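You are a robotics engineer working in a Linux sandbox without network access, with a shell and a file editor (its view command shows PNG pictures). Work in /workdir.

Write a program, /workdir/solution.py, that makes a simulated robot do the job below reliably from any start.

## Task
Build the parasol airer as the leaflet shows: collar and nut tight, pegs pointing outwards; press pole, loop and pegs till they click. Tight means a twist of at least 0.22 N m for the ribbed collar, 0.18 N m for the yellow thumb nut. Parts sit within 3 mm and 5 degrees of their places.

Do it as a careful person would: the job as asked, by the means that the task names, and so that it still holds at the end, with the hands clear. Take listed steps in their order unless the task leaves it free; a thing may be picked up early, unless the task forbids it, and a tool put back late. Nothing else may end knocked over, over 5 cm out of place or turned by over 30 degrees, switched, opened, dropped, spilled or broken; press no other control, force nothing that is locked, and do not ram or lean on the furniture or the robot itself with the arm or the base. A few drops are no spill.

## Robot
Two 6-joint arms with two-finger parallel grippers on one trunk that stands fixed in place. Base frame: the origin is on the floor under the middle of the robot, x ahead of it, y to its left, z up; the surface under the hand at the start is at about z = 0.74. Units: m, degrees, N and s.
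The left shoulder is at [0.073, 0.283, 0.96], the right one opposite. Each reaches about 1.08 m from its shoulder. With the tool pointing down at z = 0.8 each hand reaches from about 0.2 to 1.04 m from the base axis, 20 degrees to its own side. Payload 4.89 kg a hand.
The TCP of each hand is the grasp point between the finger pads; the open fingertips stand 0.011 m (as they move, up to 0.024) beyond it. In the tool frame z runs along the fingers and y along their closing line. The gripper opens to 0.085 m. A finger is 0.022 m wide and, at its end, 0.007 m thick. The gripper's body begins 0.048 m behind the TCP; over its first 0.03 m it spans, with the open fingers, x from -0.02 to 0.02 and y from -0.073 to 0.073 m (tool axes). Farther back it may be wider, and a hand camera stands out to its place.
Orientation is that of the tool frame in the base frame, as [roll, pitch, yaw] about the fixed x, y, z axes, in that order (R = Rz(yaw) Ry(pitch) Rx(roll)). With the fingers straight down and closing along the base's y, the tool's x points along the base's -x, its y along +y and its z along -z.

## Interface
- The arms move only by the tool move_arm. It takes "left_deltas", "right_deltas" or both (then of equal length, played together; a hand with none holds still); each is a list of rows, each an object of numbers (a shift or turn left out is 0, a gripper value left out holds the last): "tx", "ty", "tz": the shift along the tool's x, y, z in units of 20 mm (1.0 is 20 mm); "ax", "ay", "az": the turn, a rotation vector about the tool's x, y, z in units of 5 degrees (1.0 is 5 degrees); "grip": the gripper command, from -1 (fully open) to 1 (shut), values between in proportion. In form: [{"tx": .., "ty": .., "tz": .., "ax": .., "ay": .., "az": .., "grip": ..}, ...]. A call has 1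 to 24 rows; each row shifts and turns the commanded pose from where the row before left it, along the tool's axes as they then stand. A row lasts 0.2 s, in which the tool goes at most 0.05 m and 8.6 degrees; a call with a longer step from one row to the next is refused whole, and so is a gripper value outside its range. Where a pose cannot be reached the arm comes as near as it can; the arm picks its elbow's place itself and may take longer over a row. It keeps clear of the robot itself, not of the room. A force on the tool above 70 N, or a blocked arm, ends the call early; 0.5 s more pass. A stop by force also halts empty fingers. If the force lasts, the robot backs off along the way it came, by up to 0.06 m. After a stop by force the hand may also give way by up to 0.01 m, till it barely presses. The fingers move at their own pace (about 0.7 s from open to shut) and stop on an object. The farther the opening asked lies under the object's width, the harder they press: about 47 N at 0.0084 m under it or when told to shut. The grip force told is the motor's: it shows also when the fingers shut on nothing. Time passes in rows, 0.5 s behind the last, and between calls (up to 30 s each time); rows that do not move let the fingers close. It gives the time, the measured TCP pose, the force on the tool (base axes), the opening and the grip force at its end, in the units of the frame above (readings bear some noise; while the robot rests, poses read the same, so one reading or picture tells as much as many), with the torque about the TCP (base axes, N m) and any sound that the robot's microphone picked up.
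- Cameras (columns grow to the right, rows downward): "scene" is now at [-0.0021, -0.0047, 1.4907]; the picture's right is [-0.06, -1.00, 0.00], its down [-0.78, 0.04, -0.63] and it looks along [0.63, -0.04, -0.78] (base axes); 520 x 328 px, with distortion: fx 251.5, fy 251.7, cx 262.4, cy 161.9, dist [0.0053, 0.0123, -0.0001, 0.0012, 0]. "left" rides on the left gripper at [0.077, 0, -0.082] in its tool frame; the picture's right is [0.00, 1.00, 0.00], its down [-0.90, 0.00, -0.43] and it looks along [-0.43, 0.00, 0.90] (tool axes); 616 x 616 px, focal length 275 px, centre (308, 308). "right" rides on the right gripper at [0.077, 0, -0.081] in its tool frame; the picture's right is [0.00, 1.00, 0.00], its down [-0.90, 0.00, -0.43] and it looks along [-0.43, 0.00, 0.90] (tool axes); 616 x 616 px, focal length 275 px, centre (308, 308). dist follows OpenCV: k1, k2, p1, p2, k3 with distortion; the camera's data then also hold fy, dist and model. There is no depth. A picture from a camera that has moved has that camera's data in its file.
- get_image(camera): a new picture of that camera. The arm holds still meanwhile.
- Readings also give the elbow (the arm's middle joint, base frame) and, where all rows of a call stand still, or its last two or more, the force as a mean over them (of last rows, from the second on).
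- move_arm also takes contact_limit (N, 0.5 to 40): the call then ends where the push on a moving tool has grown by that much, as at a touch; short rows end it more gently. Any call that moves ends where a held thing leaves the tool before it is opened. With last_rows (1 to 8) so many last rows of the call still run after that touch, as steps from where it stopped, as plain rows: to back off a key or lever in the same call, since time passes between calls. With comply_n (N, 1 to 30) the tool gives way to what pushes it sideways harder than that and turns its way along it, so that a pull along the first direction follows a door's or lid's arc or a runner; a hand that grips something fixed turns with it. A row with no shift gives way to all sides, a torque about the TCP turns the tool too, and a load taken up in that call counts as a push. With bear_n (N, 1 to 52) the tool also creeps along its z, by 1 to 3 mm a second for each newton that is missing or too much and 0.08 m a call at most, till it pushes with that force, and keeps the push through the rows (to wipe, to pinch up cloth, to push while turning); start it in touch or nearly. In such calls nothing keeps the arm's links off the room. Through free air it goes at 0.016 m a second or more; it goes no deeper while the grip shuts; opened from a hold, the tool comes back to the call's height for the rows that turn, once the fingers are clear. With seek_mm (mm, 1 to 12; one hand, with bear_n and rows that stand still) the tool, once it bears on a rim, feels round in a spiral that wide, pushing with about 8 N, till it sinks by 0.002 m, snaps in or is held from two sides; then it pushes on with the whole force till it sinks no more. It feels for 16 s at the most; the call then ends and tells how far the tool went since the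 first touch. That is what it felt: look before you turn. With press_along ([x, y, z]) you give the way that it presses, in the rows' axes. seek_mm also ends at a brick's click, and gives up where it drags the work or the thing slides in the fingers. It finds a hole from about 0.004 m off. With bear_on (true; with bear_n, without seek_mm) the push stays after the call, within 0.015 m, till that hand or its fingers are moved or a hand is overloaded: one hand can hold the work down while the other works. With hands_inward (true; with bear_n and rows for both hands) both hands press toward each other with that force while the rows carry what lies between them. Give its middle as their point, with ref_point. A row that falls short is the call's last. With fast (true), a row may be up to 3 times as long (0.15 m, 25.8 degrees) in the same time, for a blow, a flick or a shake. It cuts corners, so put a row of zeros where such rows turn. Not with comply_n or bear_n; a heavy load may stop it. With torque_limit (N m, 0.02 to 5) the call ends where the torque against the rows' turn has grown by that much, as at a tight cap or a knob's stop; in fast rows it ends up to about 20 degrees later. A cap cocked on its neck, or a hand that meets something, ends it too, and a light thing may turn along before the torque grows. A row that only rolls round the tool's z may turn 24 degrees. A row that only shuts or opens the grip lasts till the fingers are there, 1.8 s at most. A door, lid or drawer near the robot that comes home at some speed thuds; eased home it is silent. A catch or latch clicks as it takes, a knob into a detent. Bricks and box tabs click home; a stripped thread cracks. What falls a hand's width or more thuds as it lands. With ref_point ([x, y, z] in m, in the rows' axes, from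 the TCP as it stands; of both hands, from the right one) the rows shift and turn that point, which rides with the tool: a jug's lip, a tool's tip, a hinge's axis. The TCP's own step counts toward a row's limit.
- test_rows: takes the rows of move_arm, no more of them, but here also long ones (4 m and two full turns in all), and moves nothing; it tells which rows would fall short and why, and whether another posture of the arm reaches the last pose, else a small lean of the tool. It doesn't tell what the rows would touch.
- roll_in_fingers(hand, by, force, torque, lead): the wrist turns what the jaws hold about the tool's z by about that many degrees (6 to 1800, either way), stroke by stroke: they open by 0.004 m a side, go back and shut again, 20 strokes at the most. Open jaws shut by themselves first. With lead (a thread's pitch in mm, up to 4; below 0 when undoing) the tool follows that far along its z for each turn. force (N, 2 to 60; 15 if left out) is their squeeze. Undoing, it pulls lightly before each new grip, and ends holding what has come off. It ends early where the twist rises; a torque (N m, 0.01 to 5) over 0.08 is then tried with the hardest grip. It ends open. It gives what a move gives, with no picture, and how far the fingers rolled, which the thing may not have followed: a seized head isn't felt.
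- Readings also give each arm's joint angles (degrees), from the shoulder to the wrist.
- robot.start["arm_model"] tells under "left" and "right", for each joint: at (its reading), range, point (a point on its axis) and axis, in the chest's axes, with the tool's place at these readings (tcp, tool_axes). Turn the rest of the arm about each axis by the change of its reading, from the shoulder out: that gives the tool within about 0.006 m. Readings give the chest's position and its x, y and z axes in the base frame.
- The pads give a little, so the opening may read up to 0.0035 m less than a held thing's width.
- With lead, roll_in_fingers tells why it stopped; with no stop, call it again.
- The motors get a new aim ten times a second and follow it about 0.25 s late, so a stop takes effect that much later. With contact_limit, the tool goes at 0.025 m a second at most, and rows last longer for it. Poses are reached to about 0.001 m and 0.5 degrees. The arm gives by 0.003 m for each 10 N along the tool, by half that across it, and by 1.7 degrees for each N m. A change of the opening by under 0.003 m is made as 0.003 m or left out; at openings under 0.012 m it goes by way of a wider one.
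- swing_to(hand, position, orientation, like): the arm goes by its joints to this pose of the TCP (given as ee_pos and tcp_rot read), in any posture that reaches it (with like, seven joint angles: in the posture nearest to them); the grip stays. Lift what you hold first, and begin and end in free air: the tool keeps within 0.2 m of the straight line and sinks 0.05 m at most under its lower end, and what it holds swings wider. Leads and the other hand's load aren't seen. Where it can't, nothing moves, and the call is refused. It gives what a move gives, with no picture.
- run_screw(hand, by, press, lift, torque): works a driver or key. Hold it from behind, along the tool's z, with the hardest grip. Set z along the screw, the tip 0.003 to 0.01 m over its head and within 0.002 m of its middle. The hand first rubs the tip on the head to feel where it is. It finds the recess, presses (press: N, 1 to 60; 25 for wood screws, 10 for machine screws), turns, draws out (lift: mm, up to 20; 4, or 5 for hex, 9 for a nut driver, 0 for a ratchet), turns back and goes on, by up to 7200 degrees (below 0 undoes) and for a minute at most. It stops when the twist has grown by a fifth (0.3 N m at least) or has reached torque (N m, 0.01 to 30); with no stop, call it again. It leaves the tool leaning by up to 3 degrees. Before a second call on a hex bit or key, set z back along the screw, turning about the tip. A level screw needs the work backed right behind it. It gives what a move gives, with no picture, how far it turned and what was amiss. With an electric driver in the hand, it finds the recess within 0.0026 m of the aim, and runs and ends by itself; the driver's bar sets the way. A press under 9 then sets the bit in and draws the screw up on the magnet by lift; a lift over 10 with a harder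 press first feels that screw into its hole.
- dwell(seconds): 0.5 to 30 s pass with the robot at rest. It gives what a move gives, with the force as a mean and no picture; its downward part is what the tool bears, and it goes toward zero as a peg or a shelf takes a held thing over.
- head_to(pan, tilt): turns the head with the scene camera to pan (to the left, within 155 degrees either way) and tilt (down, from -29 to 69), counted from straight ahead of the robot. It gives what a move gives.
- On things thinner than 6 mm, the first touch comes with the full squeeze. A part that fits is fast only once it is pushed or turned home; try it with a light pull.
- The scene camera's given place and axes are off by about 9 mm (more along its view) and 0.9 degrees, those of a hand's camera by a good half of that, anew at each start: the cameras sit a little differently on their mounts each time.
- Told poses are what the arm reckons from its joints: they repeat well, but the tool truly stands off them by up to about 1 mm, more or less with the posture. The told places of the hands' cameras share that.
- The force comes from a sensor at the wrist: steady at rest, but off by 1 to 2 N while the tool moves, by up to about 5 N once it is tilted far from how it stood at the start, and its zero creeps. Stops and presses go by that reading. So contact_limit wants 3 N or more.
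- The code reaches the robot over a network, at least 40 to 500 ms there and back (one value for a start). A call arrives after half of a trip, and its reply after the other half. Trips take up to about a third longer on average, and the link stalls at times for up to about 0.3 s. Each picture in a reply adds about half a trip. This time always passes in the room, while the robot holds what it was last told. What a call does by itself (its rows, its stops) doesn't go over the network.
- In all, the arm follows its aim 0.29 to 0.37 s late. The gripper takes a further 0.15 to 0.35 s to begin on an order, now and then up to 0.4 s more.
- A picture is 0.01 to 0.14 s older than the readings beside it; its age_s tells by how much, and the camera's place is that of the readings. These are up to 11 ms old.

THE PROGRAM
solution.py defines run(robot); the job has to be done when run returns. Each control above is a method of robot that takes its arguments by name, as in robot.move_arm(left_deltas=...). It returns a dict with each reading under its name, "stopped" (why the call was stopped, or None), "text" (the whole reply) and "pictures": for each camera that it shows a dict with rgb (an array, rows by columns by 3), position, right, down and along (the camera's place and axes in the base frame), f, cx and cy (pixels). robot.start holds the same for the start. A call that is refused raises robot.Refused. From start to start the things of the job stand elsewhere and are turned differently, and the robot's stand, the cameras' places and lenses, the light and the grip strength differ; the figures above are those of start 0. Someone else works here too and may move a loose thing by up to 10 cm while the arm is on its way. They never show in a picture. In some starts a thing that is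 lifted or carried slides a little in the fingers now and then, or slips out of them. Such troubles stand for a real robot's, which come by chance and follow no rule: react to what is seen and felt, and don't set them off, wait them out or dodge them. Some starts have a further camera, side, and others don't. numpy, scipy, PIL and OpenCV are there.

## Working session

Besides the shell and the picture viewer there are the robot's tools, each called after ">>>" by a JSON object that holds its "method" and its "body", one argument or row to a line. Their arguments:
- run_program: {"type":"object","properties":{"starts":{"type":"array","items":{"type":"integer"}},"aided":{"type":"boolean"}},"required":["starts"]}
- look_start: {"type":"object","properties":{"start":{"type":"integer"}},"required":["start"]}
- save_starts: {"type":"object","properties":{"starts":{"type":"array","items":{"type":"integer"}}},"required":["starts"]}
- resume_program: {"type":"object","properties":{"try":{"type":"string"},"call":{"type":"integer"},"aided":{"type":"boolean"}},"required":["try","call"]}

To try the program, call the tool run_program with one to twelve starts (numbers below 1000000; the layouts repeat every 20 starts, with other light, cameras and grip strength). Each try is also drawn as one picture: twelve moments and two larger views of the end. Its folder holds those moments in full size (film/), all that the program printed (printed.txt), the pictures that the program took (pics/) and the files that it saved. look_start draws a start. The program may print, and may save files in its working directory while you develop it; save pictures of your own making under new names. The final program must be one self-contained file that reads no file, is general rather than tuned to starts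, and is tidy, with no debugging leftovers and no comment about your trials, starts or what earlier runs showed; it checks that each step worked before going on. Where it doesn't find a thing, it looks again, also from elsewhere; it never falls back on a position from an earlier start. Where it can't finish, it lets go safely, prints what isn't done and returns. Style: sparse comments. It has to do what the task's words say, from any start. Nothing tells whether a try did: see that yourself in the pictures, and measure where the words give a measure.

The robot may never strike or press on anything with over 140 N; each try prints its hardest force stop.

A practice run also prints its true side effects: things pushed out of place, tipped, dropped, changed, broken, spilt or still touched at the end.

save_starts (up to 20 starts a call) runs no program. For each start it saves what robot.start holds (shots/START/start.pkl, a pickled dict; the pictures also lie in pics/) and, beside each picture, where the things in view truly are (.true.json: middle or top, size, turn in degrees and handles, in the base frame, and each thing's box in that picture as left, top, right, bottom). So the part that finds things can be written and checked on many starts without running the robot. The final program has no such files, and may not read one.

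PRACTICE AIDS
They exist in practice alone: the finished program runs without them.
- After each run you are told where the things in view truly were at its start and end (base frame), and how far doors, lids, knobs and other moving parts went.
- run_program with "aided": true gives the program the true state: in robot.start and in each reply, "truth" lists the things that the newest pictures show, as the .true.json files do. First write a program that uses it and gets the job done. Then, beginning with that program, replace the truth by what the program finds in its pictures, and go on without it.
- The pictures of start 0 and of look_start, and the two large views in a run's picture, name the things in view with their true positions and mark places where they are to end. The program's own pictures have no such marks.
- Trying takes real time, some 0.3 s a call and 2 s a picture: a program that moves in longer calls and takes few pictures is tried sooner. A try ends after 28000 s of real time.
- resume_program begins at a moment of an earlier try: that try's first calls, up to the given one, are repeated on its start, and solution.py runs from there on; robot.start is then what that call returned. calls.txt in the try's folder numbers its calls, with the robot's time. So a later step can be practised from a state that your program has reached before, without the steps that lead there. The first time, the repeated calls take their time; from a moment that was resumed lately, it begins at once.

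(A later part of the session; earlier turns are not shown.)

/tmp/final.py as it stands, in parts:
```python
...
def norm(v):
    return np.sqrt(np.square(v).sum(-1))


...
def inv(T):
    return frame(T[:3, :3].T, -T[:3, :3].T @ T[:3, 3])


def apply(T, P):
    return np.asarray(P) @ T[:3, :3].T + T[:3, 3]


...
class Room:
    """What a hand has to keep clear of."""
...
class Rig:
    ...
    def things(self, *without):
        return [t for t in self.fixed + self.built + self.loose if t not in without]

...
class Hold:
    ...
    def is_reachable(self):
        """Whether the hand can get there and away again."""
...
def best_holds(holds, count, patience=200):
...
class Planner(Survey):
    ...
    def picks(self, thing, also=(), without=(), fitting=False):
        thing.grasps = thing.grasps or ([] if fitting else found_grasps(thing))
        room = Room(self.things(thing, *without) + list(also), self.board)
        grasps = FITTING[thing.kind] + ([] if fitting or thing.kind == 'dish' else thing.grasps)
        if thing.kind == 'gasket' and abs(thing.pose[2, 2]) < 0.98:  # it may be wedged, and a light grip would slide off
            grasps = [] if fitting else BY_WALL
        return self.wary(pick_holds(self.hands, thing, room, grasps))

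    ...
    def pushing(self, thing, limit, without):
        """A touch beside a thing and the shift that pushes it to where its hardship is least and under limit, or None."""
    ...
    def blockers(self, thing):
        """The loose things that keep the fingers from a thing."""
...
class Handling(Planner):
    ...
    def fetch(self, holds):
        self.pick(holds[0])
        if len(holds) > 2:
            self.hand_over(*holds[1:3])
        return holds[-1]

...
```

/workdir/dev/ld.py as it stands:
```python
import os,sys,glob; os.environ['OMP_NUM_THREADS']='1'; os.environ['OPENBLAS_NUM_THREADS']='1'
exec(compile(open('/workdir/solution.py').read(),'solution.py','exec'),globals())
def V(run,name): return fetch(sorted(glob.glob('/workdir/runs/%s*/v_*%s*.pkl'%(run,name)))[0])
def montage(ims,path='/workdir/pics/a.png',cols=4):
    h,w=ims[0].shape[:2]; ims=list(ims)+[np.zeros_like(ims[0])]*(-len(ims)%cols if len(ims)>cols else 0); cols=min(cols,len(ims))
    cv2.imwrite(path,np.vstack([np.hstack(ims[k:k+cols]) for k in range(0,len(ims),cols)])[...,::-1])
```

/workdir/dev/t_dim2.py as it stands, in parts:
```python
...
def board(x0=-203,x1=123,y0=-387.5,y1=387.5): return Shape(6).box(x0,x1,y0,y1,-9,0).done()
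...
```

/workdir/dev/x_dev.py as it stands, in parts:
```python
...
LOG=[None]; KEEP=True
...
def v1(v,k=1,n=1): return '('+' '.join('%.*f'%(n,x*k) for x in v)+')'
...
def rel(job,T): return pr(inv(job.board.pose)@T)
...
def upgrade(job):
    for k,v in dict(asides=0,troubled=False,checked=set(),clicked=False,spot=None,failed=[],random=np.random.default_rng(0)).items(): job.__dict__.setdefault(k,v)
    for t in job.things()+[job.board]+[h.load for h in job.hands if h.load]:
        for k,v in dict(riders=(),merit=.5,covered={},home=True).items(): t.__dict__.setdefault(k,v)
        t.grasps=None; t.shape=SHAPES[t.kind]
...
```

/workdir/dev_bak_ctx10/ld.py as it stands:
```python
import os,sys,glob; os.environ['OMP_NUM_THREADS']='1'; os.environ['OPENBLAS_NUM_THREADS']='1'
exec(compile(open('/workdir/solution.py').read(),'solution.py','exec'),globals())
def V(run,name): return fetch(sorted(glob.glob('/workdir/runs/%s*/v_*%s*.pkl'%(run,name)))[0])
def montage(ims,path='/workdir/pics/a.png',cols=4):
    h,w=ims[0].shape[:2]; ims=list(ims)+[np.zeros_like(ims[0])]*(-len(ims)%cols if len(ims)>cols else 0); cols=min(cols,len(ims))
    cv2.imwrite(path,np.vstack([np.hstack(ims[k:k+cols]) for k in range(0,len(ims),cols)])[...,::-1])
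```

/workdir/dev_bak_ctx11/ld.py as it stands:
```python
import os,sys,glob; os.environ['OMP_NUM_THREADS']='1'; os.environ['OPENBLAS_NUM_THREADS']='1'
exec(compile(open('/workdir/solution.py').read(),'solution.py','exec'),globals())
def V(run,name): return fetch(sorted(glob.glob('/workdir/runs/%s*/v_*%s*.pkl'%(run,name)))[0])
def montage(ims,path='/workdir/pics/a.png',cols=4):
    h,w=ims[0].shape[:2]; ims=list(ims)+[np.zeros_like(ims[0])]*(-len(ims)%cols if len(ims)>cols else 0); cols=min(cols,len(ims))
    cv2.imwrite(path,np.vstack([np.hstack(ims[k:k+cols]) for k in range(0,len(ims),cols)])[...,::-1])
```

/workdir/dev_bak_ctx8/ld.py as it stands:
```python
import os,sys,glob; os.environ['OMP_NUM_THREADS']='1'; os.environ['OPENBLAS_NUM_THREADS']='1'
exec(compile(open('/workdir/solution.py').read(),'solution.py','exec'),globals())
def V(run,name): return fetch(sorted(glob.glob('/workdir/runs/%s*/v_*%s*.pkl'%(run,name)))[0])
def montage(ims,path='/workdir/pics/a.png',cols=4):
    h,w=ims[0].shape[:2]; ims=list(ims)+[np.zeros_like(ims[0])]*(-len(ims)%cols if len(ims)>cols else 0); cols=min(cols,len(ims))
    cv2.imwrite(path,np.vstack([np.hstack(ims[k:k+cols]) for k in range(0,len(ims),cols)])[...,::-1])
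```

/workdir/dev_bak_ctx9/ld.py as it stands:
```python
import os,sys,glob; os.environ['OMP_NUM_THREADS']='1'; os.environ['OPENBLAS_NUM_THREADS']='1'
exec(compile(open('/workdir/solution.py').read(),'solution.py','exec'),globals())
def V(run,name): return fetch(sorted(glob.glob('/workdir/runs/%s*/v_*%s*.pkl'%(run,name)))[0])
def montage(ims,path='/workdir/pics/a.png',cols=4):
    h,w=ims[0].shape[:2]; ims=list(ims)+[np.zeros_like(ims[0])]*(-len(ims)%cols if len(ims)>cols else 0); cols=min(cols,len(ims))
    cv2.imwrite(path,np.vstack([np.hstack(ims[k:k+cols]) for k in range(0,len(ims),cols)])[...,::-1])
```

View /workdir/runs/045_start84/film.png

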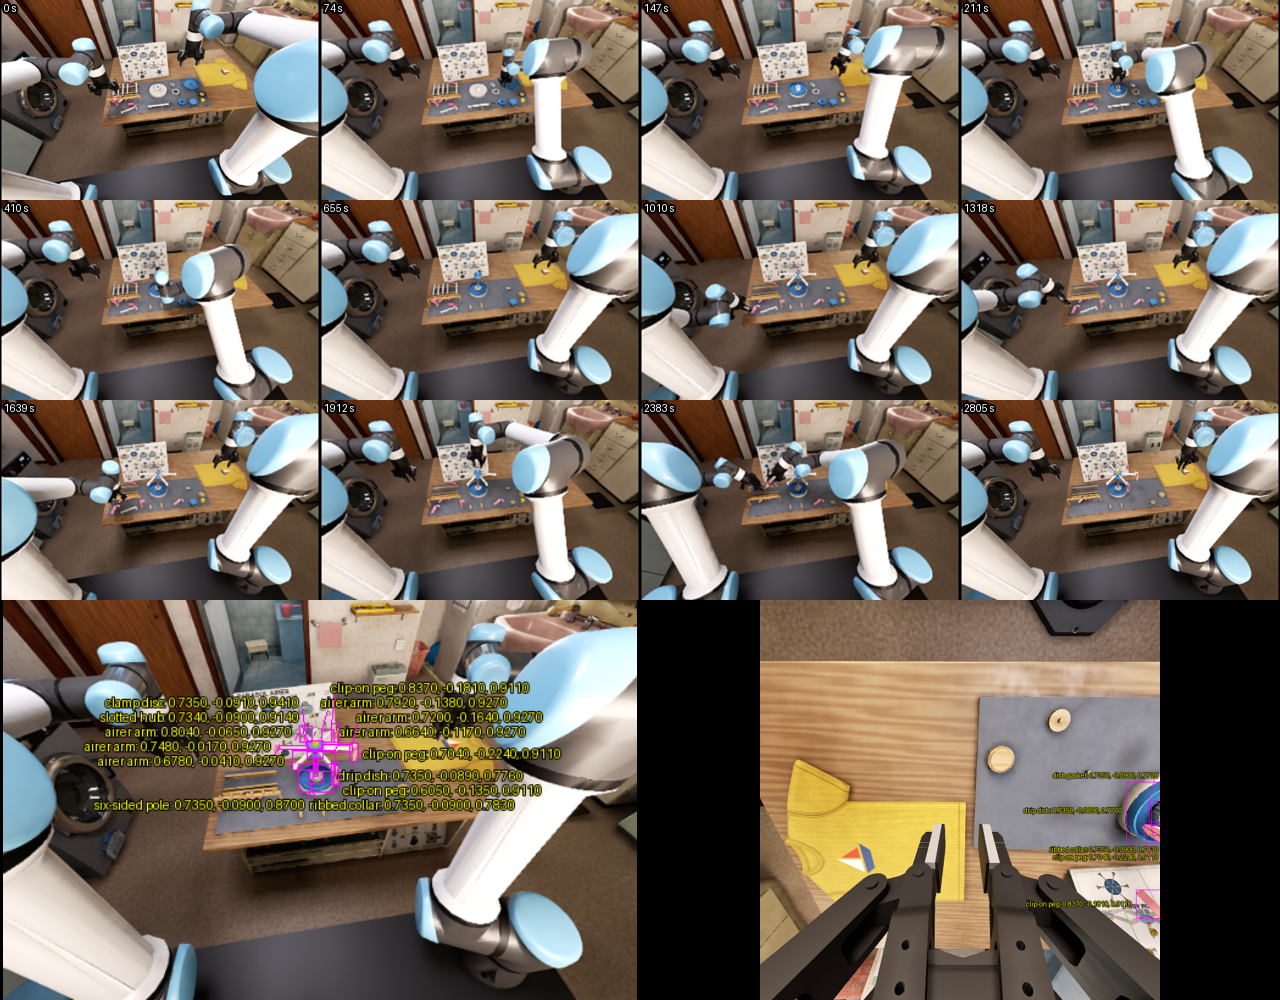

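```bash
cd /workdir/dev && grep -n -E "^(plan|push|urgent|TROUBLE|no route|== check)" ../runs/045_start84/log.txt | cut -c1-190 | grep -v "urgent \[\]" | sed -n '12,62p' | awk '/== check/{c=$3;next}{print c,$0}' | cut -c1-195; cat ld.py >/dev/null
```

```text
157 194:plan pole (-164.1 100.3 20.4) (90.0 -30.1 0.2) right 2.10 w16 o32 (-172.6 13.0 35.6) (144.7 -29.8 109.5) | right 2.03 w16 o26 (-17.6 -0.3 104.8) (-180.0 55.0 -180.0)
179 221:plan hub (-158.8 -164.2 0.0) (0.0 -0.0 -90.0) right 0.13 w57 o73 (-158.8 -164.2 27.8) (-180.0 -0.0 -170.0) | right 0.00 w57 o67 (1.0 -1.4 181.6) (180.0 0.0 -179.9)
179 225:TROUBLE Trouble('the hub is not where it was') 
182 238:plan hub (-108.7 -157.9 0.0) (-0.0 0.0 85.6) right 0.13 w57 o73 (-108.7 -157.9 27.8) (-180.0 0.0 -164.4) | right 0.00 w57 o67 (1.0 -1.4 181.6) (-180.0 0.0 -169.9)
214 266:urgent [('loop', '(53 -133 7)'), ('peg', '(-65 284 9)')]
214 267:plan loop (31.8 -142.7 10.6) (99.1 2.4 114.9) right 1.17 w17 o33 (40.1 -137.9 31.4) (-177.4 -20.0 -156.0) | right -1.63 w17 o33 (-23.2 -259.3 33.7) (-175.2 -21.7 -176.4)
235 289:urgent [('peg', '(-65 284 9)')]
235 290:plan peg (-83.1 243.9 26.1) (-83.9 33.0 31.4) left 1.46 w12 o28 (-73.9 253.8 43.6) (173.3 -39.8 -147.7) | left -0.04 w12 o28 (-123.1 -195.4 39.7) (170.4 -6.7 31.1)
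235 299:TROUBLE Trouble('the fingers did not close on the peg') 
243 319:urgent [('peg', '(-65 284 8)')]
243 320:push peg (-83.2 243.1 27.2) (-82.3 33.2 32.5) (0.5 16.0 0.0) left (-66.7 189.9 26.4) (-180.0 0.0 178.3)
271 347:urgent [('peg', '(-66 284 8)')]
271 348:plan arm (-15.3 176.4 19.1) (-0.8 -0.1 -0.0) right 0.82 w10 o26 (6.7 176.7 47.3) (-179.2 0.1 180.0) | right 0.75 w10 o20 (32.8 -27.1 204.2) (180.0 0.0 140.1)
288 369:urgent [('peg', '(-66 284 8)')]
288 370:plan arm (-15.3 250.0 19.3) (-0.9 0.0 -0.1) left 0.76 w10 o26 (-1.3 250.4 47.5) (-179.1 -0.0 179.9) | left 0.88 w10 o20 (-5.5 -34.3 204.2) (180.0 -0.0 79.9)
306 392:urgent [('peg', '(-66 284 8)')]
306 393:plan peg (-152.1 199.9 16.9) (80.8 -0.2 -26.1) left 1.28 w12 o28 (-154.8 198.5 38.9) (-170.8 0.0 153.9) | left -0.86 w12 o28 (-152.9 -172.5 39.8) (-170.5 -0.2 -150.1)
330 418:urgent [('peg', '(-66 284 8)')]
330 419:plan arm (-15.4 286.8 19.5) (0.3 0.1 -0.0) left 0.65 w10 o26 (14.7 286.7 42.7) (179.7 -0.1 180.0) | left 1.17 w10 o20 (-45.4 -19.4 199.2) (180.0 -0.0 20.5)
347 440:urgent [('peg', '(-66 284 8)')]
347 441:plan peg (-53.6 384.8 16.6) (81.4 0.4 -164.0) left 0.35 w12 o28 (-55.6 387.5 35.6) (171.4 -0.0 -163.9) | left 0.30 w12 o28 (-150.2 268.4 36.8) (170.5 -0.4 30.0)
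368 465:urgent [('peg', '(-66 284 8)')]
368 466:plan arm (-15.4 323.7 19.5) (0.9 0.1 -0.0) left 0.66 w10 o26 (14.6 323.3 42.7) (179.1 -0.1 180.0) | left 1.41 w10 o20 (9.0 46.4 199.2) (-180.0 0.0 -99.8)
384 486:urgent [('peg', '(-66 284 8)')]
384 487:plan peg (-99.4 321.1 71.6) (0.0 1.8 -179.4) left 0.63 w8 o24 (-120.5 320.9 94.8) (-180.0 0.0 -179.4) | left -0.77 w8 o24 (-150.0 143.3 87.2) (180.0 -1.8 90.0)
405 511:urgent [('peg', '(-66 283 8)')]
405 512:plan arm (-15.4 360.6 19.3) (1.8 0.0 -0.0) left 0.67 w10 o26 (14.6 359.9 42.5) (178.2 -0.0 180.0) | left 2.44 w10 o20 (-37.3 29.2 199.2) (-180.0 -0.0 -39.9)
421 532:urgent [('peg', '(-66 283 8)')]
421 533:plan peg (-153.7 269.7 15.9) (81.0 -0.2 30.6) left 0.51 w13 o29 (-167.0 331.2 30.6) (179.7 20.0 120.5) | left 0.52 w13 o29 (-179.2 360.3 31.8) (-180.0 20.5 150.0)
442 556:urgent [('peg', '(-66 284 8)')]
442 557:plan peg (-137.8 312.8 16.7) (81.0 1.2 60.0) left 0.20 w13 o29 (-157.2 347.5 31.5) (-178.8 0.0 150.0) | left 0.36 w13 o29 (-157.1 347.5 32.7) (-180.0 0.5 150.0)
464 581:urgent [('peg', '(-66 285 8)')]
464 582:plan peg (-136.3 312.9 16.6) (81.2 1.3 60.5) left 0.21 w13 o29 (-162.0 350.8 28.4) (-178.7 0.0 150.5) | left 0.36 w13 o29 (-163.2 351.0 29.5) (-180.0 0.7 150.0)
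```

```bash
cd /workdir/dev && ls ../runs/045_start84/ck_*.pkl | sed 's/.*ck_//;s/.pkl//' | sort -n | tr '\n' ' '; cat > t_84.py <<'E'
from ld import *
LOG[0]=sys.stdout
job,n=fetch('/workdir/runs/045_start84/ck_%s.pkl'%sys.argv[1]); upgrade(job); B=job.board.pose
print([(x.kind,v1(apply(inv(B),x.middle),1000,0)) for x in job.loose], job.asides)
t=min(job.loose,key=lambda t:norm(t.middle-apply(B,(-.066,.285,.008)))); print(rel(job,t.pose))
for wo in ((),job.loose):
    P=job.picks(t,without=wo); G=best_holds(P,300,3000); print('without',len(wo),len(t.grasps),len(P),len(G))
    for h in G[:4]: print('  ',h.hand.name,'%.2f'%h.cost,rel(job,h.tool),h.is_reachable())
print('blockers',[v1(apply(inv(B),x.middle),1000,0) for x in job.blockers(t)])
t0=time.time(); p=job.pushing(t,np.inf,job.loose); print('push',p and (rel(job,p[0].tool),v1(p[1],1000)),'%.0fs'%(time.time()-t0))
img=np.full((700,1400,3),255,np.uint8)
def dots(P,c):
    Q=apply(inv(B),P)
    for (u,v) in [(350-(Q[:,1]-.28)*3000,350-(Q[:,0]+.07)*3000),(1050+(Q[:,0]+.07)*3000,650-Q[:,2]*3000)]:
        ok=(np.abs(Q[:,1]-.28)<.115)&(np.abs(Q[:,0]+.07)<.115)&(Q[:,2]<.21)
        img[np.clip(v[ok],0,699).astype(int),np.clip(u[ok],0,1399).astype(int)]=c
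dots(Room(job.things(t),job.board).points[:,:3],(90,90,90)); dots(apply(t.pose,t.shape.points),(255,0,0))
cv2.imwrite('/workdir/pics/a.png',img[...,::-1])
E
python3 t_84.py 464 | cut -c1-330
```

```text
029 046 058 105 115 131 157 179 182 214 235 243 271 288 306 330 347 368 384 405 421 442 464 485 506 527 548 569 590 612 633 654 675 696 717 739 760 781 802 823 852 857 873 895 931 964 999 1022 1058 1092 1127 1139 1150 1160 1170 1181 1191 1202 1212 1223 1233 [('peg', '(129 215 4)'), ('nut', '(-158 -331 7)'), ('disc', '(-168 -250 12)'), ('loop', '(-11 -259 7)'), ('peg', '(-157 -141 12)'), ('peg', '(-151 132 38)'), ('peg', '(-66 285 8)'), ('arm', '(-169 241 7)'), ('peg', '(-47 238 8)'), ('peg', '(-153 334 13)')] 8
(-54.7 259.8 6.7) (79.9 -32.9 47.2)
without 0 1974 4 0
without 10 1974 82 0
blockers []
push None 1s
```

View /workdir/pics/a.png

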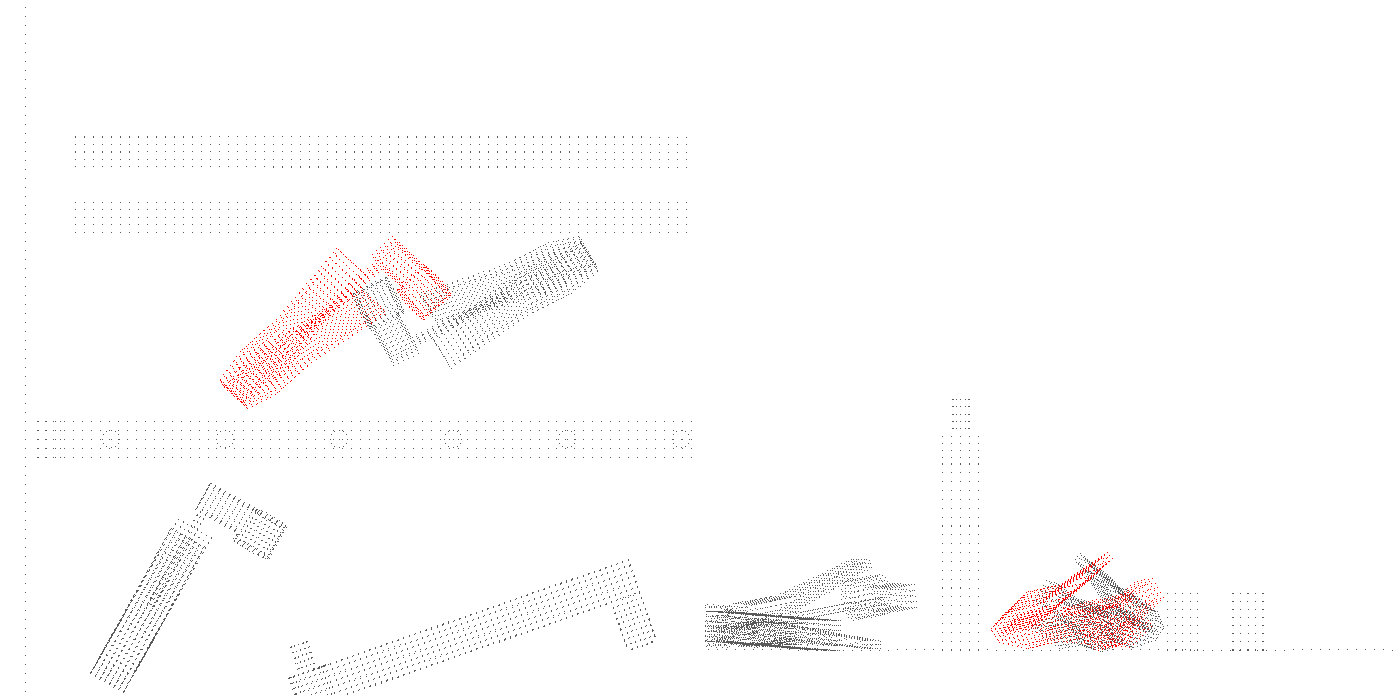

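```bash
cd /workdir/dev && sed -n '289,346p' ../runs/045_start84/log.txt | cut -c1-150 | grep -v "^again \(arm\|disc\|nut\)"; ls ../runs/045_start84/ | grep -E "^[a-z_]*_?(2[3-7][0-9])" | head -30; cat show.py
```

```text
urgent [('peg', '(-65 284 9)')]
plan peg (-83.1 243.9 26.1) (-83.9 33.0 31.4) left 1.46 w12 o28 (-73.9 253.8 43.6) (173.3 -39.8 -147.7) | left -0.04 w12 o28 (-123.1 -195.4 39.7) (170
#236 t554 n6  R p(-99.4 -419.6 269.8) e(0.4 0.4 -0.2) 0.4 F(-1 -0 0) M(0.01 -0.08 -0.02) g85.2/0 
#237 t556 n1  L p(-100.2 420.4 270.1) e(0.1 0.5 0.1) 0.1 F(-2 0 1) M(-0.04 -0.23 -0.01) g28.1/0 
#238 t558 n7  L p(-44.1 265.5 82.0) e(0.0 -0.3 0.2) 0.1 F(-1 -1 1) M(0.21 -0.13 -0.07) g28.1/0 
pre peg (-0.8 -0.8 0.0) (0.1 0.3 0.9) 0.44 172
#240 t563 n12 contact_limit=10 L p(-75.1 252.5 44.3) e(0.1 0.0 0.5) 0.1 F(-1 -1 1) M(0.22 -0.12 -0.06) g28.1/0 
#241 t564 n1  L p(-75.1 252.6 44.3) e(0.1 0.1 0.5) 0.1 F(-1 -1 1) M(0.21 -0.14 -0.05) g0.0/40 
#242 t566 n1  L p(-75.1 252.6 44.3) e(0.1 0.1 0.5) 0.1 F(-1 -1 1) M(0.20 -0.16 -0.05) g28.1/0 
#243 t568 n5  L p(-44.8 264.8 82.9) e(0.3 0.1 0.5) 0.0 F(-1 -1 0) M(0.22 -0.07 -0.11) g28.1/0 
TROUBLE Trouble('the fingers did not close on the peg') 
== checkpoint 243 call 243
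#244 t569 n5  L p(-17.3 237.6 147.7) e(0.1 -0.2 0.7) 0.2 F(-1 -0 0) M(0.09 -0.16 -0.02) g28.1/0 
#245 t571 n1  L p(-17.3 237.6 147.6) e(0.1 -0.2 0.6) 0.2 F(-1 -0 0) M(0.05 -0.14 -0.02) g85.2/0 
#247 t573 n5  L p(-89.3 240.9 152.8) e(-0.2 0.3 0.7) 0.4 F(-1 1 1) M(-0.10 -0.18 -0.03) g85.2/0 
#249 t576 n7  L p(-57.3 248.1 153.1) e(0.2 -0.0 0.1) 0.1 F(-2 0 0) M(-0.03 -0.28 0.05) g85.2/0 
#251 t580 n15  L p(-51.6 205.2 154.0) e(-0.0 -0.6 1.0) 0.1 F(-1 -0 0) M(0.04 -0.08 -0.03) g85.2/0 
#253 t583 n7  L p(-83.7 203.9 153.2) e(-0.3 -0.0 1.1) 0.2 F(-1 1 0) M(-0.12 -0.11 -0.04) g85.2/0 
airer (-1.1 0.6 0.0) (0.0 0.0 -0.0) 0.48 1558
again peg (-99.0 320.9 71.6) (-0.0 2.0 -179.4) 0.44 -> 0.43 seen 711 moved 0.4
again peg (-53.5 385.0 16.4) (81.4 0.7 -164.0) 0.50 -> 0.54 seen 629 moved 0.3
again peg (-152.3 199.9 16.8) (80.9 0.6 -26.0) 0.39 -> 0.43 seen 725 moved 1.2
again peg (-83.2 243.1 27.2) (-82.3 33.2 32.5) 0.40 -> 0.39 seen 900 moved 1.3
again peg (-54.2 259.2 6.4) (80.8 -32.0 46.3) 0.44 -> 0.41 seen 820 moved 0.5
urgent [('peg', '(-65 284 8)')]
push peg (-83.2 243.1 27.2) (-82.3 33.2 32.5) (0.5 16.0 0.0) left (-66.7 189.9 26.4) (-180.0 0.0 178.3)
#255 t608 n1  L p(-83.6 204.0 153.1) e(-0.2 0.1 1.0) 0.1 F(-1 1 1) M(-0.10 -0.11 -0.05) g0.0/41 
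#256 t610 n6  L p(-66.9 189.5 77.2) e(-0.0 -0.3 0.7) 0.3 F(-2 0 1) M(-0.07 -0.25 0.00) g0.0/41 
#257 t614 n12 contact_limit=10 L p(-66.6 189.5 27.0) e(0.3 -0.3 0.5) 0.3 F(-1 0 1) M(-0.02 -0.21 0.01) g0.0/41 
#258 t616 n6 contact_limit=8 L p(-66.5 209.8 27.4) e(-0.2 -1.0 0.9) 0.3 F(-2 -0 0) M(0.01 -0.25 0.00) g0.0/40 
#259 t617 n2  L p(-66.4 204.4 27.1) e(0.0 -0.4 0.6) 0.3 F(-2 0 0) M(-0.03 -0.24 -0.01) g0.0/41 
#260 t620 n6  L p(-66.2 204.5 77.2) e(0.2 -0.2 0.1) 0.0 F(-2 0 0) M(-0.02 -0.24 -0.02) g0.0/41 
#261 t621 n4  L p(-17.7 253.6 147.3) e(-0.5 0.8 0.3) 0.3 F(-1 -0 0) M(0.03 -0.19 -0.01) g0.0/41 
#262 t623 n1  L p(-17.8 253.3 147.3) e(-0.6 0.5 0.3) 0.2 F(-1 -0 0) M(0.04 -0.19 -0.01) g85.2/0 
#264 t625 n5  L p(-89.1 255.1 152.4) e(-0.2 0.3 0.3) 0.3 F(-2 1 1) M(-0.13 -0.23 -0.02) g85.2/0 
#266 t628 n7  L p(-57.6 262.8 153.3) e(-0.2 0.1 0.3) 0.4 F(-2 -0 1) M(0.07 -0.25 0.03) g85.2/0 
#268 t632 n15  L p(-51.2 220.4 152.9) e(-0.2 -0.1 -0.1) 0.1 F(-1 -0 0) M(0.07 -0.13 -0.04) g85.2/0 
#270 t635 n7  L p(-82.9 218.0 152.4) e(-0.0 -0.2 0.3) 0.1 F(-2 0 0) M(-0.02 -0.16 -0.04) g85.2/0 
airer (-1.2 0.6 0.0) (0.0 0.0 0.0) 0.49 1398
again peg (-98.9 320.7 72.0) (-0.2 2.2 -179.3) 0.43 -> 0.43 seen 693 moved 0.5
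again peg (-53.6 384.8 16.6) (81.4 0.4 -164.0) 0.54 -> 0.54 seen 672 moved 0.3
again peg (-152.1 199.9 16.9) (80.8 -0.2 -26.1) 0.43 -> 0.42 seen 744 moved 0.2
again peg (-53.2 274.4 12.0) (76.0 -30.0 -147.0) 0.39 -> 0.27 seen 834 moved 37.0
again peg (-54.4 259.2 6.6) (81.1 -31.9 46.2) 0.41 -> 0.41 seen 849 moved 0.3
found peg ['(-51.4 264.7 6.4) (80.8 -32.7 -147.9) 0.49']
== checkpoint 271 call 271
ck_235.pkl
ck_243.pkl
ck_271.pkl
o_235_again.jpg
o_239_pre_peg.jpg
o_254_again.jpg
o_271_again.jpg
o_275_pre_arm.jpg
v_235_again.pkl
v_239_pre_peg.pkl
v_254_again.pkl
v_271_again.pkl
v_275_pre_arm.pkl
#!/usr/bin/env python3
# show.py RUN [glob ...] : montage of the overlay pictures of a run
import sys,glob; from mont import mont; from PIL import Image
d=glob.glob('/workdir/runs/%s*'%sys.argv[1])[0]; F=sorted(sum([glob.glob(d+'/o_*%s*.jpg'%g) for g in (sys.argv[2:] or [''])],[]))[-20:]
n=len(F); cols=4 if n>6 else 3 if n>4 else max(n,1) if n<4 else 4
mont([Image.open(f) for f in F],cols if n<=12 else 5,scale=1 if n<=8 else .8 if n<=12 else .7); print(n)
```

```bash
cd /workdir/dev && cat m7_survey.py | sed -n '60,135p'; sed -n '/^class Thing/,/^def /p' m2_shape.py m3_parts.py m4_see.py
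```

```text
            view.pose = view.pose @ inv(hand.mount) @ mount
        foot = fit(views, Thing('foot', rough), slack((20, 20, 3), 0.01), searches=4)
        board = fit(views, Thing('board', foot.pose), slack((4, 4, 2), (0.01, 0.01, 3)), [foot], pivot=foot.middle, searches=3)
        change, move = calibrate(views, View(mean, mount), pads, [Thing(kind, board.pose) for kind in ('foot', 'racks', 'board')])
        hand.mount = mount @ change
        return move @ board.pose

    def views_of(self, point, rounds, distance=0.25, enough=5):
        """Pictures of a point from those of these sides (yaw, slant) that the nearer hand can get to."""
        hand = self.left if point[1] > 0 else self.right
        self.make_room(hand, looking_at(hand, point, distance, 0, 0))
        room, views = self.room(hand), []
        for yaw, slant in rounds:
            poses = (looking_at(hand, point, distance + more, yaw, slant) for more in (0, 0.05, 0.1, 0.15))
            goal = next((T for T in poses if room.clearance(hand, T, OPEN) > 0.015 and T[2, 3] > self.board.pose[2, 3] + 0.1), None)
            if goal is not None and len(views) < enough:
                with contextlib.suppress(Trouble):
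                    self.travel(hand, goal, OPEN, room)
                    views.append(self.snap(hand))
        return views

    def missing(self, kind):
        return KIT[kind] - sum(t.kind == kind for t in self.built + [t for t in self.loose if is_sure(t)])

    def look_again(self, point, height=0.1):
        """Looks closely at a part of the table: checks what is known there, and finds what is not."""
        point = np.array([*point[:2], self.board.pose[2, 3]])
        offset = self.random.uniform(-15, 15)
        views = self.views_of(point, [(yaw + offset, slant) for yaw, slant in CLOSE_VIEWS])
        if len(views) < 3:
            return
        low, high = point - (0.2, 0.2, 0.014), point + (0.2, 0.2, height)
        self.follow_airer(views)
        for thing in [t for t in self.loose if np.all(np.abs(t.middle - point)[:2] < 0.17)]:
            others = self.things(thing)
            seen = settle(views, thing, others, 1.2, 3, limit=400)
            if seen.seen > 60 and not is_sure(seen):
                seen = polish(views, seen, others, point[2])
            seen = levelled(views, seen, others, point[2])
            log('again', thing.kind, rel(self, seen.pose), '%.2f -> %.2f seen %.0f moved %.1f' % (thing.merit, seen.merit, seen.seen, 1000 * apart(seen.pose, thing.pose)[0]))
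            if seen.seen > 60 or not is_sure(thing):
                self.loose.remove(thing)
                self.loose += [seen] if is_sure(seen) else []
        for kind in KIT:
            count = self.missing(kind)
            if count > 0:
                doubtful = [t for t in self.loose if t.kind == kind and not is_sure(t)]
                found = find(views, kind, count, low, high, self.things(), self.board)
                log('found', kind, [rel(self, t.pose) + ' %.2f' % t.merit for t in found])
                self.loose = [t for t in self.loose if t not in doubtful] + sorted(doubtful + found, key=lambda t: -t.merit)[:count]
        draw(self, 'again', views[0], [t for t in self.loose if norm(t.middle - point) < 0.25], size=880)

    def search(self, kinds):
        """Goes over the table until the parts of these kinds have all been seen well."""
        for x, y, height in SEARCH_SPOTS:
            if any(self.missing(kind) > 0 for kind in kinds):
                self.look_again(apply(self.board.pose, (x, y, 0)), height)

    def follow_airer(self, views):
        """Finds the airer anew if it does not stand where it stood."""
        airer = self.built[0].carrying(self.built)
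        seen = best_fit(views, airer, slack((3, 3, 0.1), (0.01, 0.01, 5 if len(self.built) > 7 else 0.5)), self.fixed, limit=120)
        log('airer', difference(airer.pose, seen.pose, self.board.pose, airer.middle), '%.2f %.0f' % (seen.support, seen.seen))
        if seen.seen > 300 and seen.support < 0.3:
            starts = [airer.at(shift(x, y, 0) @ airer.pose) for x, y in itertools.product(np.arange(-0.1, 0.11, 0.025), repeat=2)]
            best = max((fit(views[:2], t, slack((10, 10, 0.1), (0.01, 0.01, 6)), searches=3, limit=40) for t in starts), key=lambda t: t.support)
            best = best_fit(views, best, slack((2, 2, 0.1), (0.01, 0.01, 8)), self.fixed, limit=120)
            log('airer moved?', difference(airer.pose, best.pose, self.board.pose, airer.middle), '%.2f' % best.support)
            seen = best if best.support > seen.support + 0.08 else seen
        distance, degrees = apart(seen.pose, airer.pose)
        if seen.seen > 1000 and seen.support > 0.3 and (distance > 0.0035 or degrees > 2):
            self.move_built(seen.pose @ inv(airer.pose), self.built)

    def move_built(self, move, things):
        for thing in things:
            thing.pose = move @ thing.pose
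class Thing:
    """A shape at a pose; its riders are things that move with it, in its own axes."""

    def __init__(self, kind, pose, shape=None, riders=()):
        self.kind, self.pose, self.shape, self.riders = kind, pose, shape or SHAPES[kind], riders
        self.support = self.seen = self.merit = 0.0
        self.grasps, self.covered, self.home = None, {}, True

    @property
    def middle(self):
        return apply(self.pose, self.shape.middle)

    def at(self, pose):
        return Thing(self.kind, pose, self.shape, self.riders)

    def carrying(self, things):
        return Thing(self.kind, self.pose, self.shape, [t.at(inv(self.pose) @ t.pose) for t in things if t is not self])

    def distance(self, P):
        return self.shape.distance(apply(inv(self.pose), P))


def ramp(v, low, high):
```

```bash
cd /workdir/dev && python3 - <<'E'
from PIL import Image
import glob
d='/workdir/runs/045_start84/'
F=[d+'o_239_pre_peg.jpg',d+'o_254_again.jpg',d+'o_271_again.jpg',sorted(glob.glob(d+'o_12*again.jpg'))[-1]]
ims=[Image.open(f) for f in F]; print([i.size for i in ims])
W=Image.new('RGB',(1400,1400))
for k,i in enumerate(ims): W.paste(i.resize((700,700)),(700*(k%2),700*(k//2)))
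W.save('/workdir/pics/a.png')
E
grep -h -E "^(plan peg|push|TROUBLE)" ../runs/029_start44/log.txt | cut -c1-170 | head -14
```

```text
[(440, 440), (880, 880), (880, 880), (880, 880)]grep: ../runs/029_start44/log.txt: No such file or directory
```

View /workdir/pics/a.png

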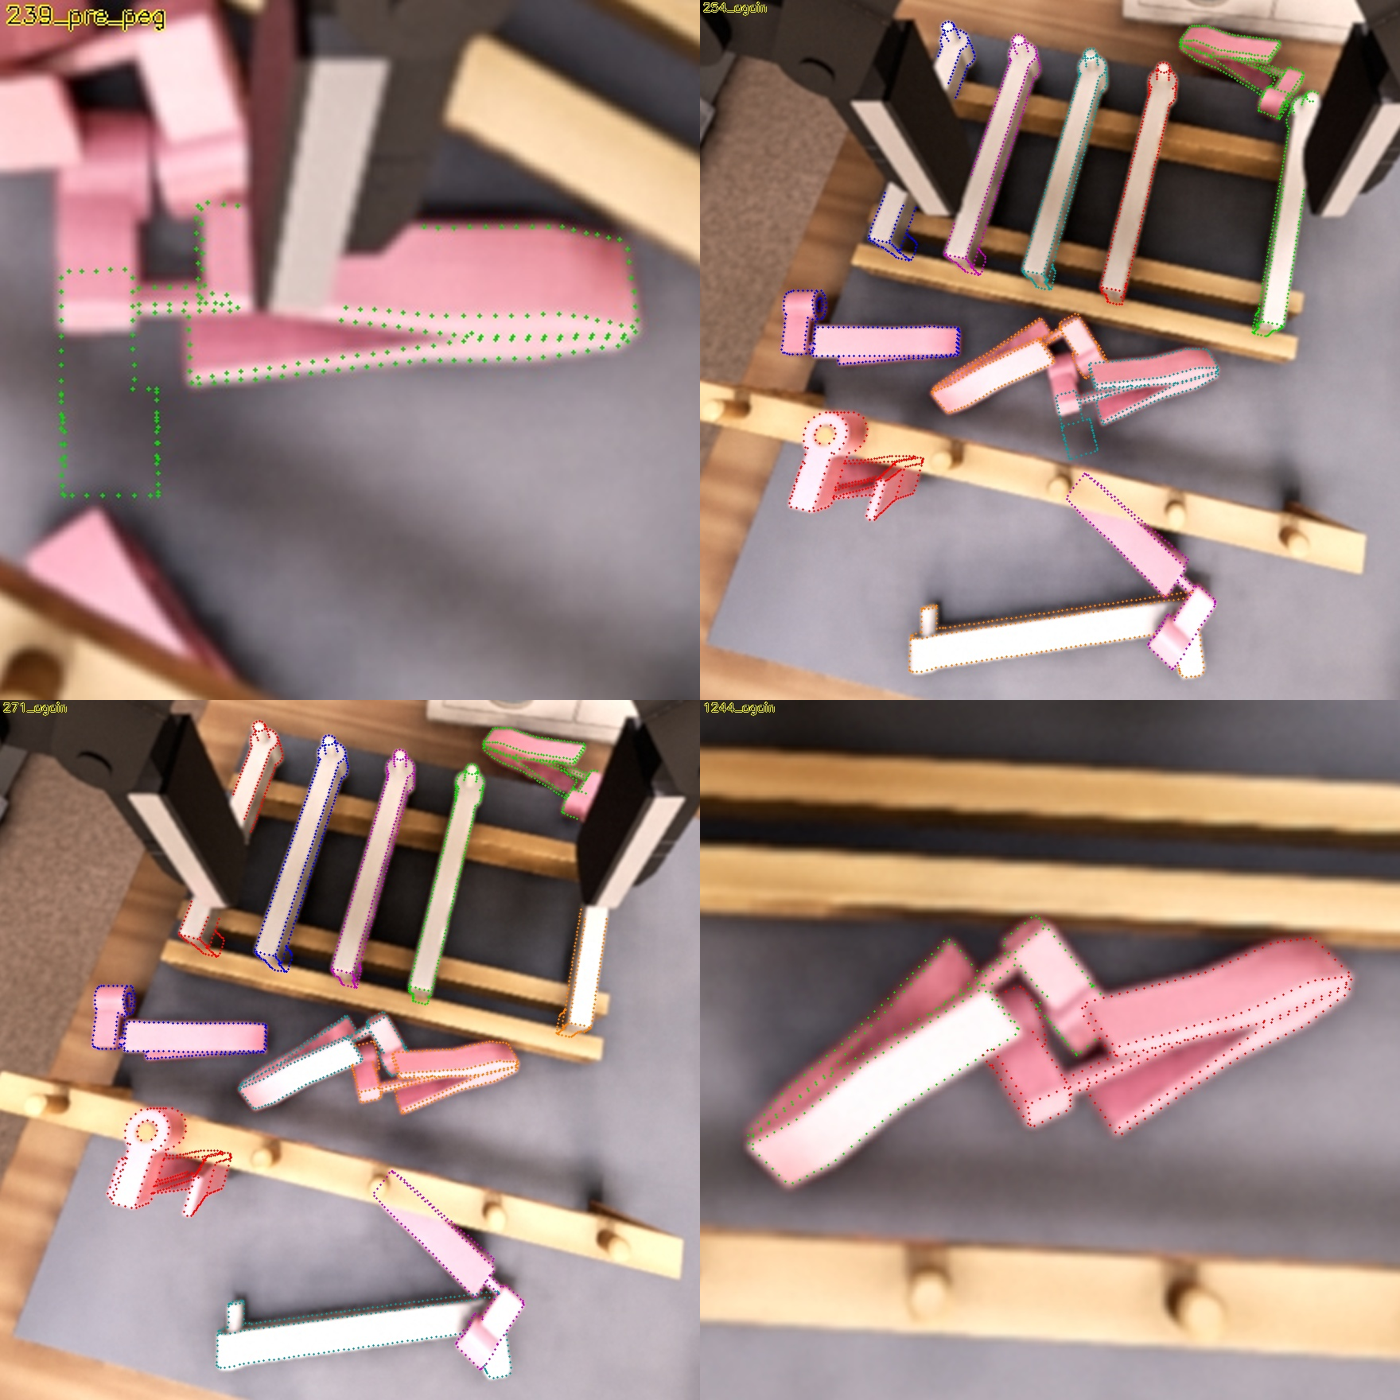

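```bash
cd /workdir/dev && sed -n '/^def is_sure/,$p' m5_find.py | head -190; sed -n '/^def make_arm/,/^def make_nut/p;/^def make_peg/,/^def make_racks/p' m3_parts.py; grep -n "hub=" -A3 m3_parts.py; sed -n '/^def make_hub/,/^def make_arm/p' m3_parts.py
```

```text
def is_sure(thing):
    return thing.merit > dict(peg=0.33, pole=0.37, nut=0.37).get(thing.kind, 0.42)


def racked(kind, board):
    """The poses that the racks hold parts of a kind in."""
    places = dict(arm=[shift(-0.015, 0.177 + 0.037 * k, 0.0188) for k in range(6)],
                  peg=[shift(-0.0997, 0.1696 + 0.038 * k, 0.0714) @ turn(Z, 180) for k in range(6)],
                  pole=[shift(-0.165, 0.1, 0.02) @ turn(X, 90) @ turn(Z, 30)],
                  gasket=[shift(-0.1, -0.345, 0.01)], disc=[shift(-0.168, -0.25, 0.0075)])
    return [Thing(kind, board.pose @ T) for T in places.get(kind, [])]


def on_boss(foot):
    """The poses that a gasket takes on and beside the foot's boss."""
    leans = [shift(out * MM, 0, z * MM) @ turn(Y, tilt) for out, z, tilt in ((1.5, 41.5, 20), (6, 41, 33), (12, 40.5, 45), (49, 29.3, -16))]
    poses = [shift(0, 0, z * MM) for z in (21.3, 42, 46.8)] + [turn(Z, spin) @ T for T in leans for spin in range(0, 360, 24)]
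    return [Thing('gasket', foot.pose @ T) for T in poses]


def find(views, kind, count, low, high, known, board):
    """Up to count parts of a kind in the box from low to high."""
    random, found = np.random.default_rng(len(known)), []
    level = board.pose[2, 3]
    for attempt in range(5):
        others, before = known + found, len(found)
        if attempt == 0:
            likely = racked(kind, board) + [t for foot in known if (kind, foot.kind) == ('gasket', 'foot') for t in on_boss(foot)]
            fits = [settle(views, t, others, 1, 3) for t in likely if np.all((low < t.middle) & (t.middle < high))]
            fits = [t for t in fits if t.merit > 0.3 and t.tint > 0.55]
        else:
            volume = Volume(views, COLOURS[kind], low, high, others, board)
            fits = [settle(views, g, others) for g in guesses(volume, kind, level, random, 6 + 4 * (count - len(found)))]
        for thing in sorted(fits, key=lambda t: -t.merit):
            if thing.merit > 0.2 and len(found) < count and all(overlap(thing, t) < 0.12 for t in known + found):
                thing = polish(views, thing, known + found, level) if attempt else thing
                thing = levelled(views, thing, known + found, level)
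                if thing.merit > 0.27 and all(overlap(thing, t) < 0.06 for t in known + found):
                    found.append(thing)
        if len(found) == count or (len(found) == before and attempt > 1):
            break
    return found


def find_board(view, level):
    """The board's rough pose from a wide picture: a grey oblong on the wooden top, with the white foot on it."""
    cell, low, size = 5 * MM, (0.1, -0.9), (230, 360)
    r, g, b = cv2.split(view.onto(view.rgb, level, *low, size, cell).astype(np.float32))
    bright = (r + g + b) / 3 + 1
    wood = ramp((r - b) / bright, 0.15, 0.35)
    grey, white = (1 - wood) * ramp(bright, 40, 80), (1 - wood) * ramp(bright - cv2.blur(bright, (45, 45)), 10, 50)
    xy = lifted((np.indices((181, 181)).reshape(2, -1).T - 90) * cell, -4 * MM)
    best = (-np.inf, None)
    for yaw in range(-15, 16, 3):
        P = apply(turn(Z, -yaw), xy)
        out, far = SHAPES['board'].distance(P), norm(P[:, :2])
        total = 0
        for image, plus, minus in ((grey - wood, out < 0, (out > 0) & (out < 0.03)), (0.6 * white, far < 0.065, (far > 0.09) & (far < 0.11))):
            kernel = np.float32(plus / plus.sum() - minus / minus.sum()).reshape(181, 181)
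            total = total + cv2.filter2D(image, -1, kernel, borderType=cv2.BORDER_CONSTANT)
        at = np.unravel_index(np.argmax(total), size)
        best = max(best, (total[at], shift(*np.array(at) * cell + low, level) @ turn(Z, yaw)), key=lambda pair: pair[0])
    return best


def find_leaflet(views, board, known):
    starts = [Thing('leaflet', board.pose @ shift(0.185, y, -0.008)) for y in np.linspace(-0.15, 0.15, 7)]
    fits = [fit(views, t, slack((22, 22, 0.1), (0.01, 0.01, 6)), known, pivot=t.pose[:3, 3], searches=3, limit=80) for t in starts]
    best = max(fits, key=lambda t: t.support)
    return fit(views, best, slack((8, 8, 0.1), (0.01, 0.01, 2)), known, pivot=best.pose[:3, 3], limit=150)
def make_arm():
    tip = shift(108, 0, 0)
    s = Shape().box(-5, 108, -5, 5, 0, 11.5).rod(7, 0, 11.5, tip).rod(3, 11.5, 21, tip)
    return s.prism([(-5, 0), (5, 0), (5, -15.5), (3.6, -17), (-3.6, -17), (-5, -15.5)], -3.5, 3.5, turn(X, 90)).done()


def make_peg():
def make_peg():
    s = Shape().rod(6.8, 0, 12).rim(3.2, 12, 1, hole=True).rim(3.2, 0, -1, hole=True)
    s = Shape().rod(6.8, 0, 12).rim(3.2, 12, 1, hole=True).rim(3.2, 0, -1, hole=True)
    s.box(4, 22.5, -3.9, 3.9, 2.8, 12).box(18.8, 21.2, -1.2, 1.2, -33, 2.8)
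    s.box(4, 22.5, -3.9, 3.9, 2.8, 12).box(18.8, 21.2, -1.2, 1.2, -33, 2.8)
    for side in (1, -1):
    for side in (1, -1):
        for leg in ([(15, -5.8), (12.4, -5.3), (0.5, -42), (7.2, -36)],
        for leg in ([(15, -5.8), (12.4, -5.3), (0.5, -42), (7.2, -36)],
                    [(0.5, -42), (7.2, -36), (7.2, -52.4), (2.7, -63), (0.5, -63)]):
                    [(0.5, -42), (7.2, -36), (7.2, -52.4), (2.7, -63), (0.5, -63)]):
            s.prism(np.array(leg) * [side, 1], 13.7, 26.3, SIDEWAYS)
            s.prism(np.array(leg) * [side, 1], 13.7, 26.3, SIDEWAYS)
    return s.done()
    return s.done()




def make_racks():
def make_racks():
    """What is fixed on the board, about the middle of the foot."""
    s = Shape(3)
    for x in (-30.8, -9, 67.6):
        s.box(x, x + 10, 162, 371.4, 0, 18.8)
    s.box(-105.7, -93.8, 145.4, 384, 62, 71.2).box(-105.7, -93.8, 145.4, 153, 0, 62).box(-105.7, -93.8, 376.4, 384, 0, 62)
    for k in range(6):
        s.rod(2.9, 71.2, 83.6, shift(-99.7, 169.6 + 38 * k, 0))
    for y, x in itertools.product((-14, 66), (-187, -152)):
        s.solid(oblong(x, x + 9, y, y + 10), 0, 20)
    s.rod(2.8, 0, 10, shift(-75, -168, 0))
    s.rod(25, 0, 10, shift(-100, -345, 0)).rod(20, 10, 14, shift(-100, -345, 0))
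    s.rod(15, 0, 7.5, shift(-168, -250, 0)).rod(3.2, 7.5, 15, shift(-168, -250, 0))
    return s.done()


SHAPES = dict(
    foot=Shape(2).rod(73.6, 0, 17).rod(20.4, 17, 47.4).outline(hexagon(16), 47.4, 1, turn(Z, 30), hole=True).done(),
    dish=Shape(3).tube(67.6, 71.2, 0, 19, 24).wall(21.6, 68.5, 0, 4).done(),
    gasket=knob(21.6, 28.7, 4.7, 2),
    collar=knob(21.6, 28.7, 15.8, 2),
    pole=Shape(2.5).prism(hexagon(16), 0, 160).rod(13.2, 130.3, 136.3).rod(3.6, 160, 205.3).done(),
    hub=make_hub(),
    arm=make_arm(),
    disc=Shape().rod(28.5, 0, 8.8).rim(4.5, 8.8, 1, hole=True).rim(4.5, 0, -1, hole=True).done(),
    nut=make_nut(),
    loop=make_loop(),
    peg=make_peg(),
    racks=make_racks(),
    leaflet=Shape(5).box(0, 3, -210, 210, 0, 310, turn(Y, 28.5)).solid(oblong(0, 130, -210, 210), 0, 2).done(),
    board=Shape(6).box(-203.4, 123.6, -388.3, 388.3, -9, 0).done(),
)
BOARD_EDGE = Shape(3).outline(oblong(-203.4, 123.6, -388.3, 388.3), 0, 1).edges
BOARD_EDGE = np.vstack(BOARD_EDGE)[:, :3]


# ---------------------------------------------------------------- the gripper

OPEN = 0.085
GRIPPERS = {}


def fingertip(gap):
    """How far the fingertips stand beyond the tool point at this opening."""
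    return np.sqrt(0.0575 ** 2 - (0.037 - (0.0854 - gap) / 2) ** 2) - 0.033


def gripper(gap):
    key = round(gap / MM)
    if key not in GRIPPERS:
        g, tip = key / 2, fingertip(key * MM) / MM
        crank = np.arcsin(37 / 57.5) - np.arcsin((g - 5.7) / 57.5) - 0.13
        y, z = 30.6 + 31.8 * np.cos(crank), -83 + 31.8 * np.sin(crank)
        s = Shape(5, -0.8)
        for side in (1, -1):
            for half, poly in ((11, oblong(g, g + 6.6, tip - 37.5, tip)),
                               (9.5, [(g + 6, tip - 5), (g + 11.5, tip - 6), (g + 13.5, tip - 38), (g + 6, tip - 38)]),
                               (16, [(g + 1, tip - 38), (g + 14, tip - 37), (g + 28, tip - 47), (g + 28, tip - 55), (g, tip - 48)]),
                               (20, [(g, tip - 46), (g + 29, tip - 50), (y + 8, z + 3), (y + 5, z - 7), (6, -80)])):
                s.prism(np.array(poly) * [side, 1], -half, half, SIDEWAYS)
        s.prism([(-18, -48), (18, -48), (41, -80), (41, -104), (-41, -104), (-41, -80)], -20, 20, SIDEWAYS)
        s.rod(41, -170, -100).box(-62, -30, -22, 22, -130, -84)
        GRIPPERS[key] = s.done()
    return GRIPPERS[key]


def pad_edges(gap):
    """The edges that a hand's own camera sees on its open finger pads."""
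    s, g = Shape(0.7).solid(oblong(-1, 1, -1, 1), -1, 1), gap / MM / 2
    for a, b in (((-10.65, g, -22), (-10.65, g, 6)), ((-7, g, 12.1), (7, g, 12.1)), ((11, g + 1.5, 8.9), (11, g + 5.5, 8.9)),
                 ((11, g + 1.45, -22), (11, g + 1.45, 7)), ((11, g + 2, -25.05), (11, g + 5.5, -25.05))):
        for side in (1, -1):
            s.edge(np.array(a) * [1, side, 1], np.array(b) * [1, side, 1], X, -X, np.eye(4))
    return s.done()


CAMERA_HOUSING = Shape(6).box(35, 104, -23, 23, -125, -70).done()
73:    hub=make_hub(),
74-    arm=make_arm(),
75-    disc=Shape().rod(28.5, 0, 8.8).rim(4.5, 8.8, 1, hole=True).rim(4.5, 0, -1, hole=True).done(),
76-    nut=make_nut(),
def make_hub():
    s = Shape(1.8).rod(28.7, 0, 22.2).outline(hexagon(16.6), 22.2, 1, hole=True).outline(hexagon(16.6), 0, -1, hole=True)
    for k in range(6):
        s.outline(oblong(13.8, 24.7, -3.8, 3.8), 22.2, 1, turn(Z, 60 * k), hole=True)
    return s.done()


def make_nut():
    s = Shape(1.5).prism(circle(14.4, 10), 0, 14.2).rim(4.6, 14.2, 1, hole=True).rim(4.6, 0, -1, hole=True)
    for k in range(10):
        s.prism([*circle(14.4, 10)[:2], circle(15.8, 10, 18)[0]], 0, 14.2, turn(Z, 36 * k))
    return s.done()


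def make_loop():
    s = Shape(1.5).rod(8.7, 0, 15).rim(4.6, 0, -1, hole=True)
    for k in range(16):
        T = shift(0, 0, 29.5) @ turn(Y, 22.5 * k) @ shift(14.4, 0, 0)
        s.solid(circle(2.9, 8), -3.2, 3.2, T).flank(2.9, -2.4, 2.4, T)
    return s.done()


def make_arm():
```

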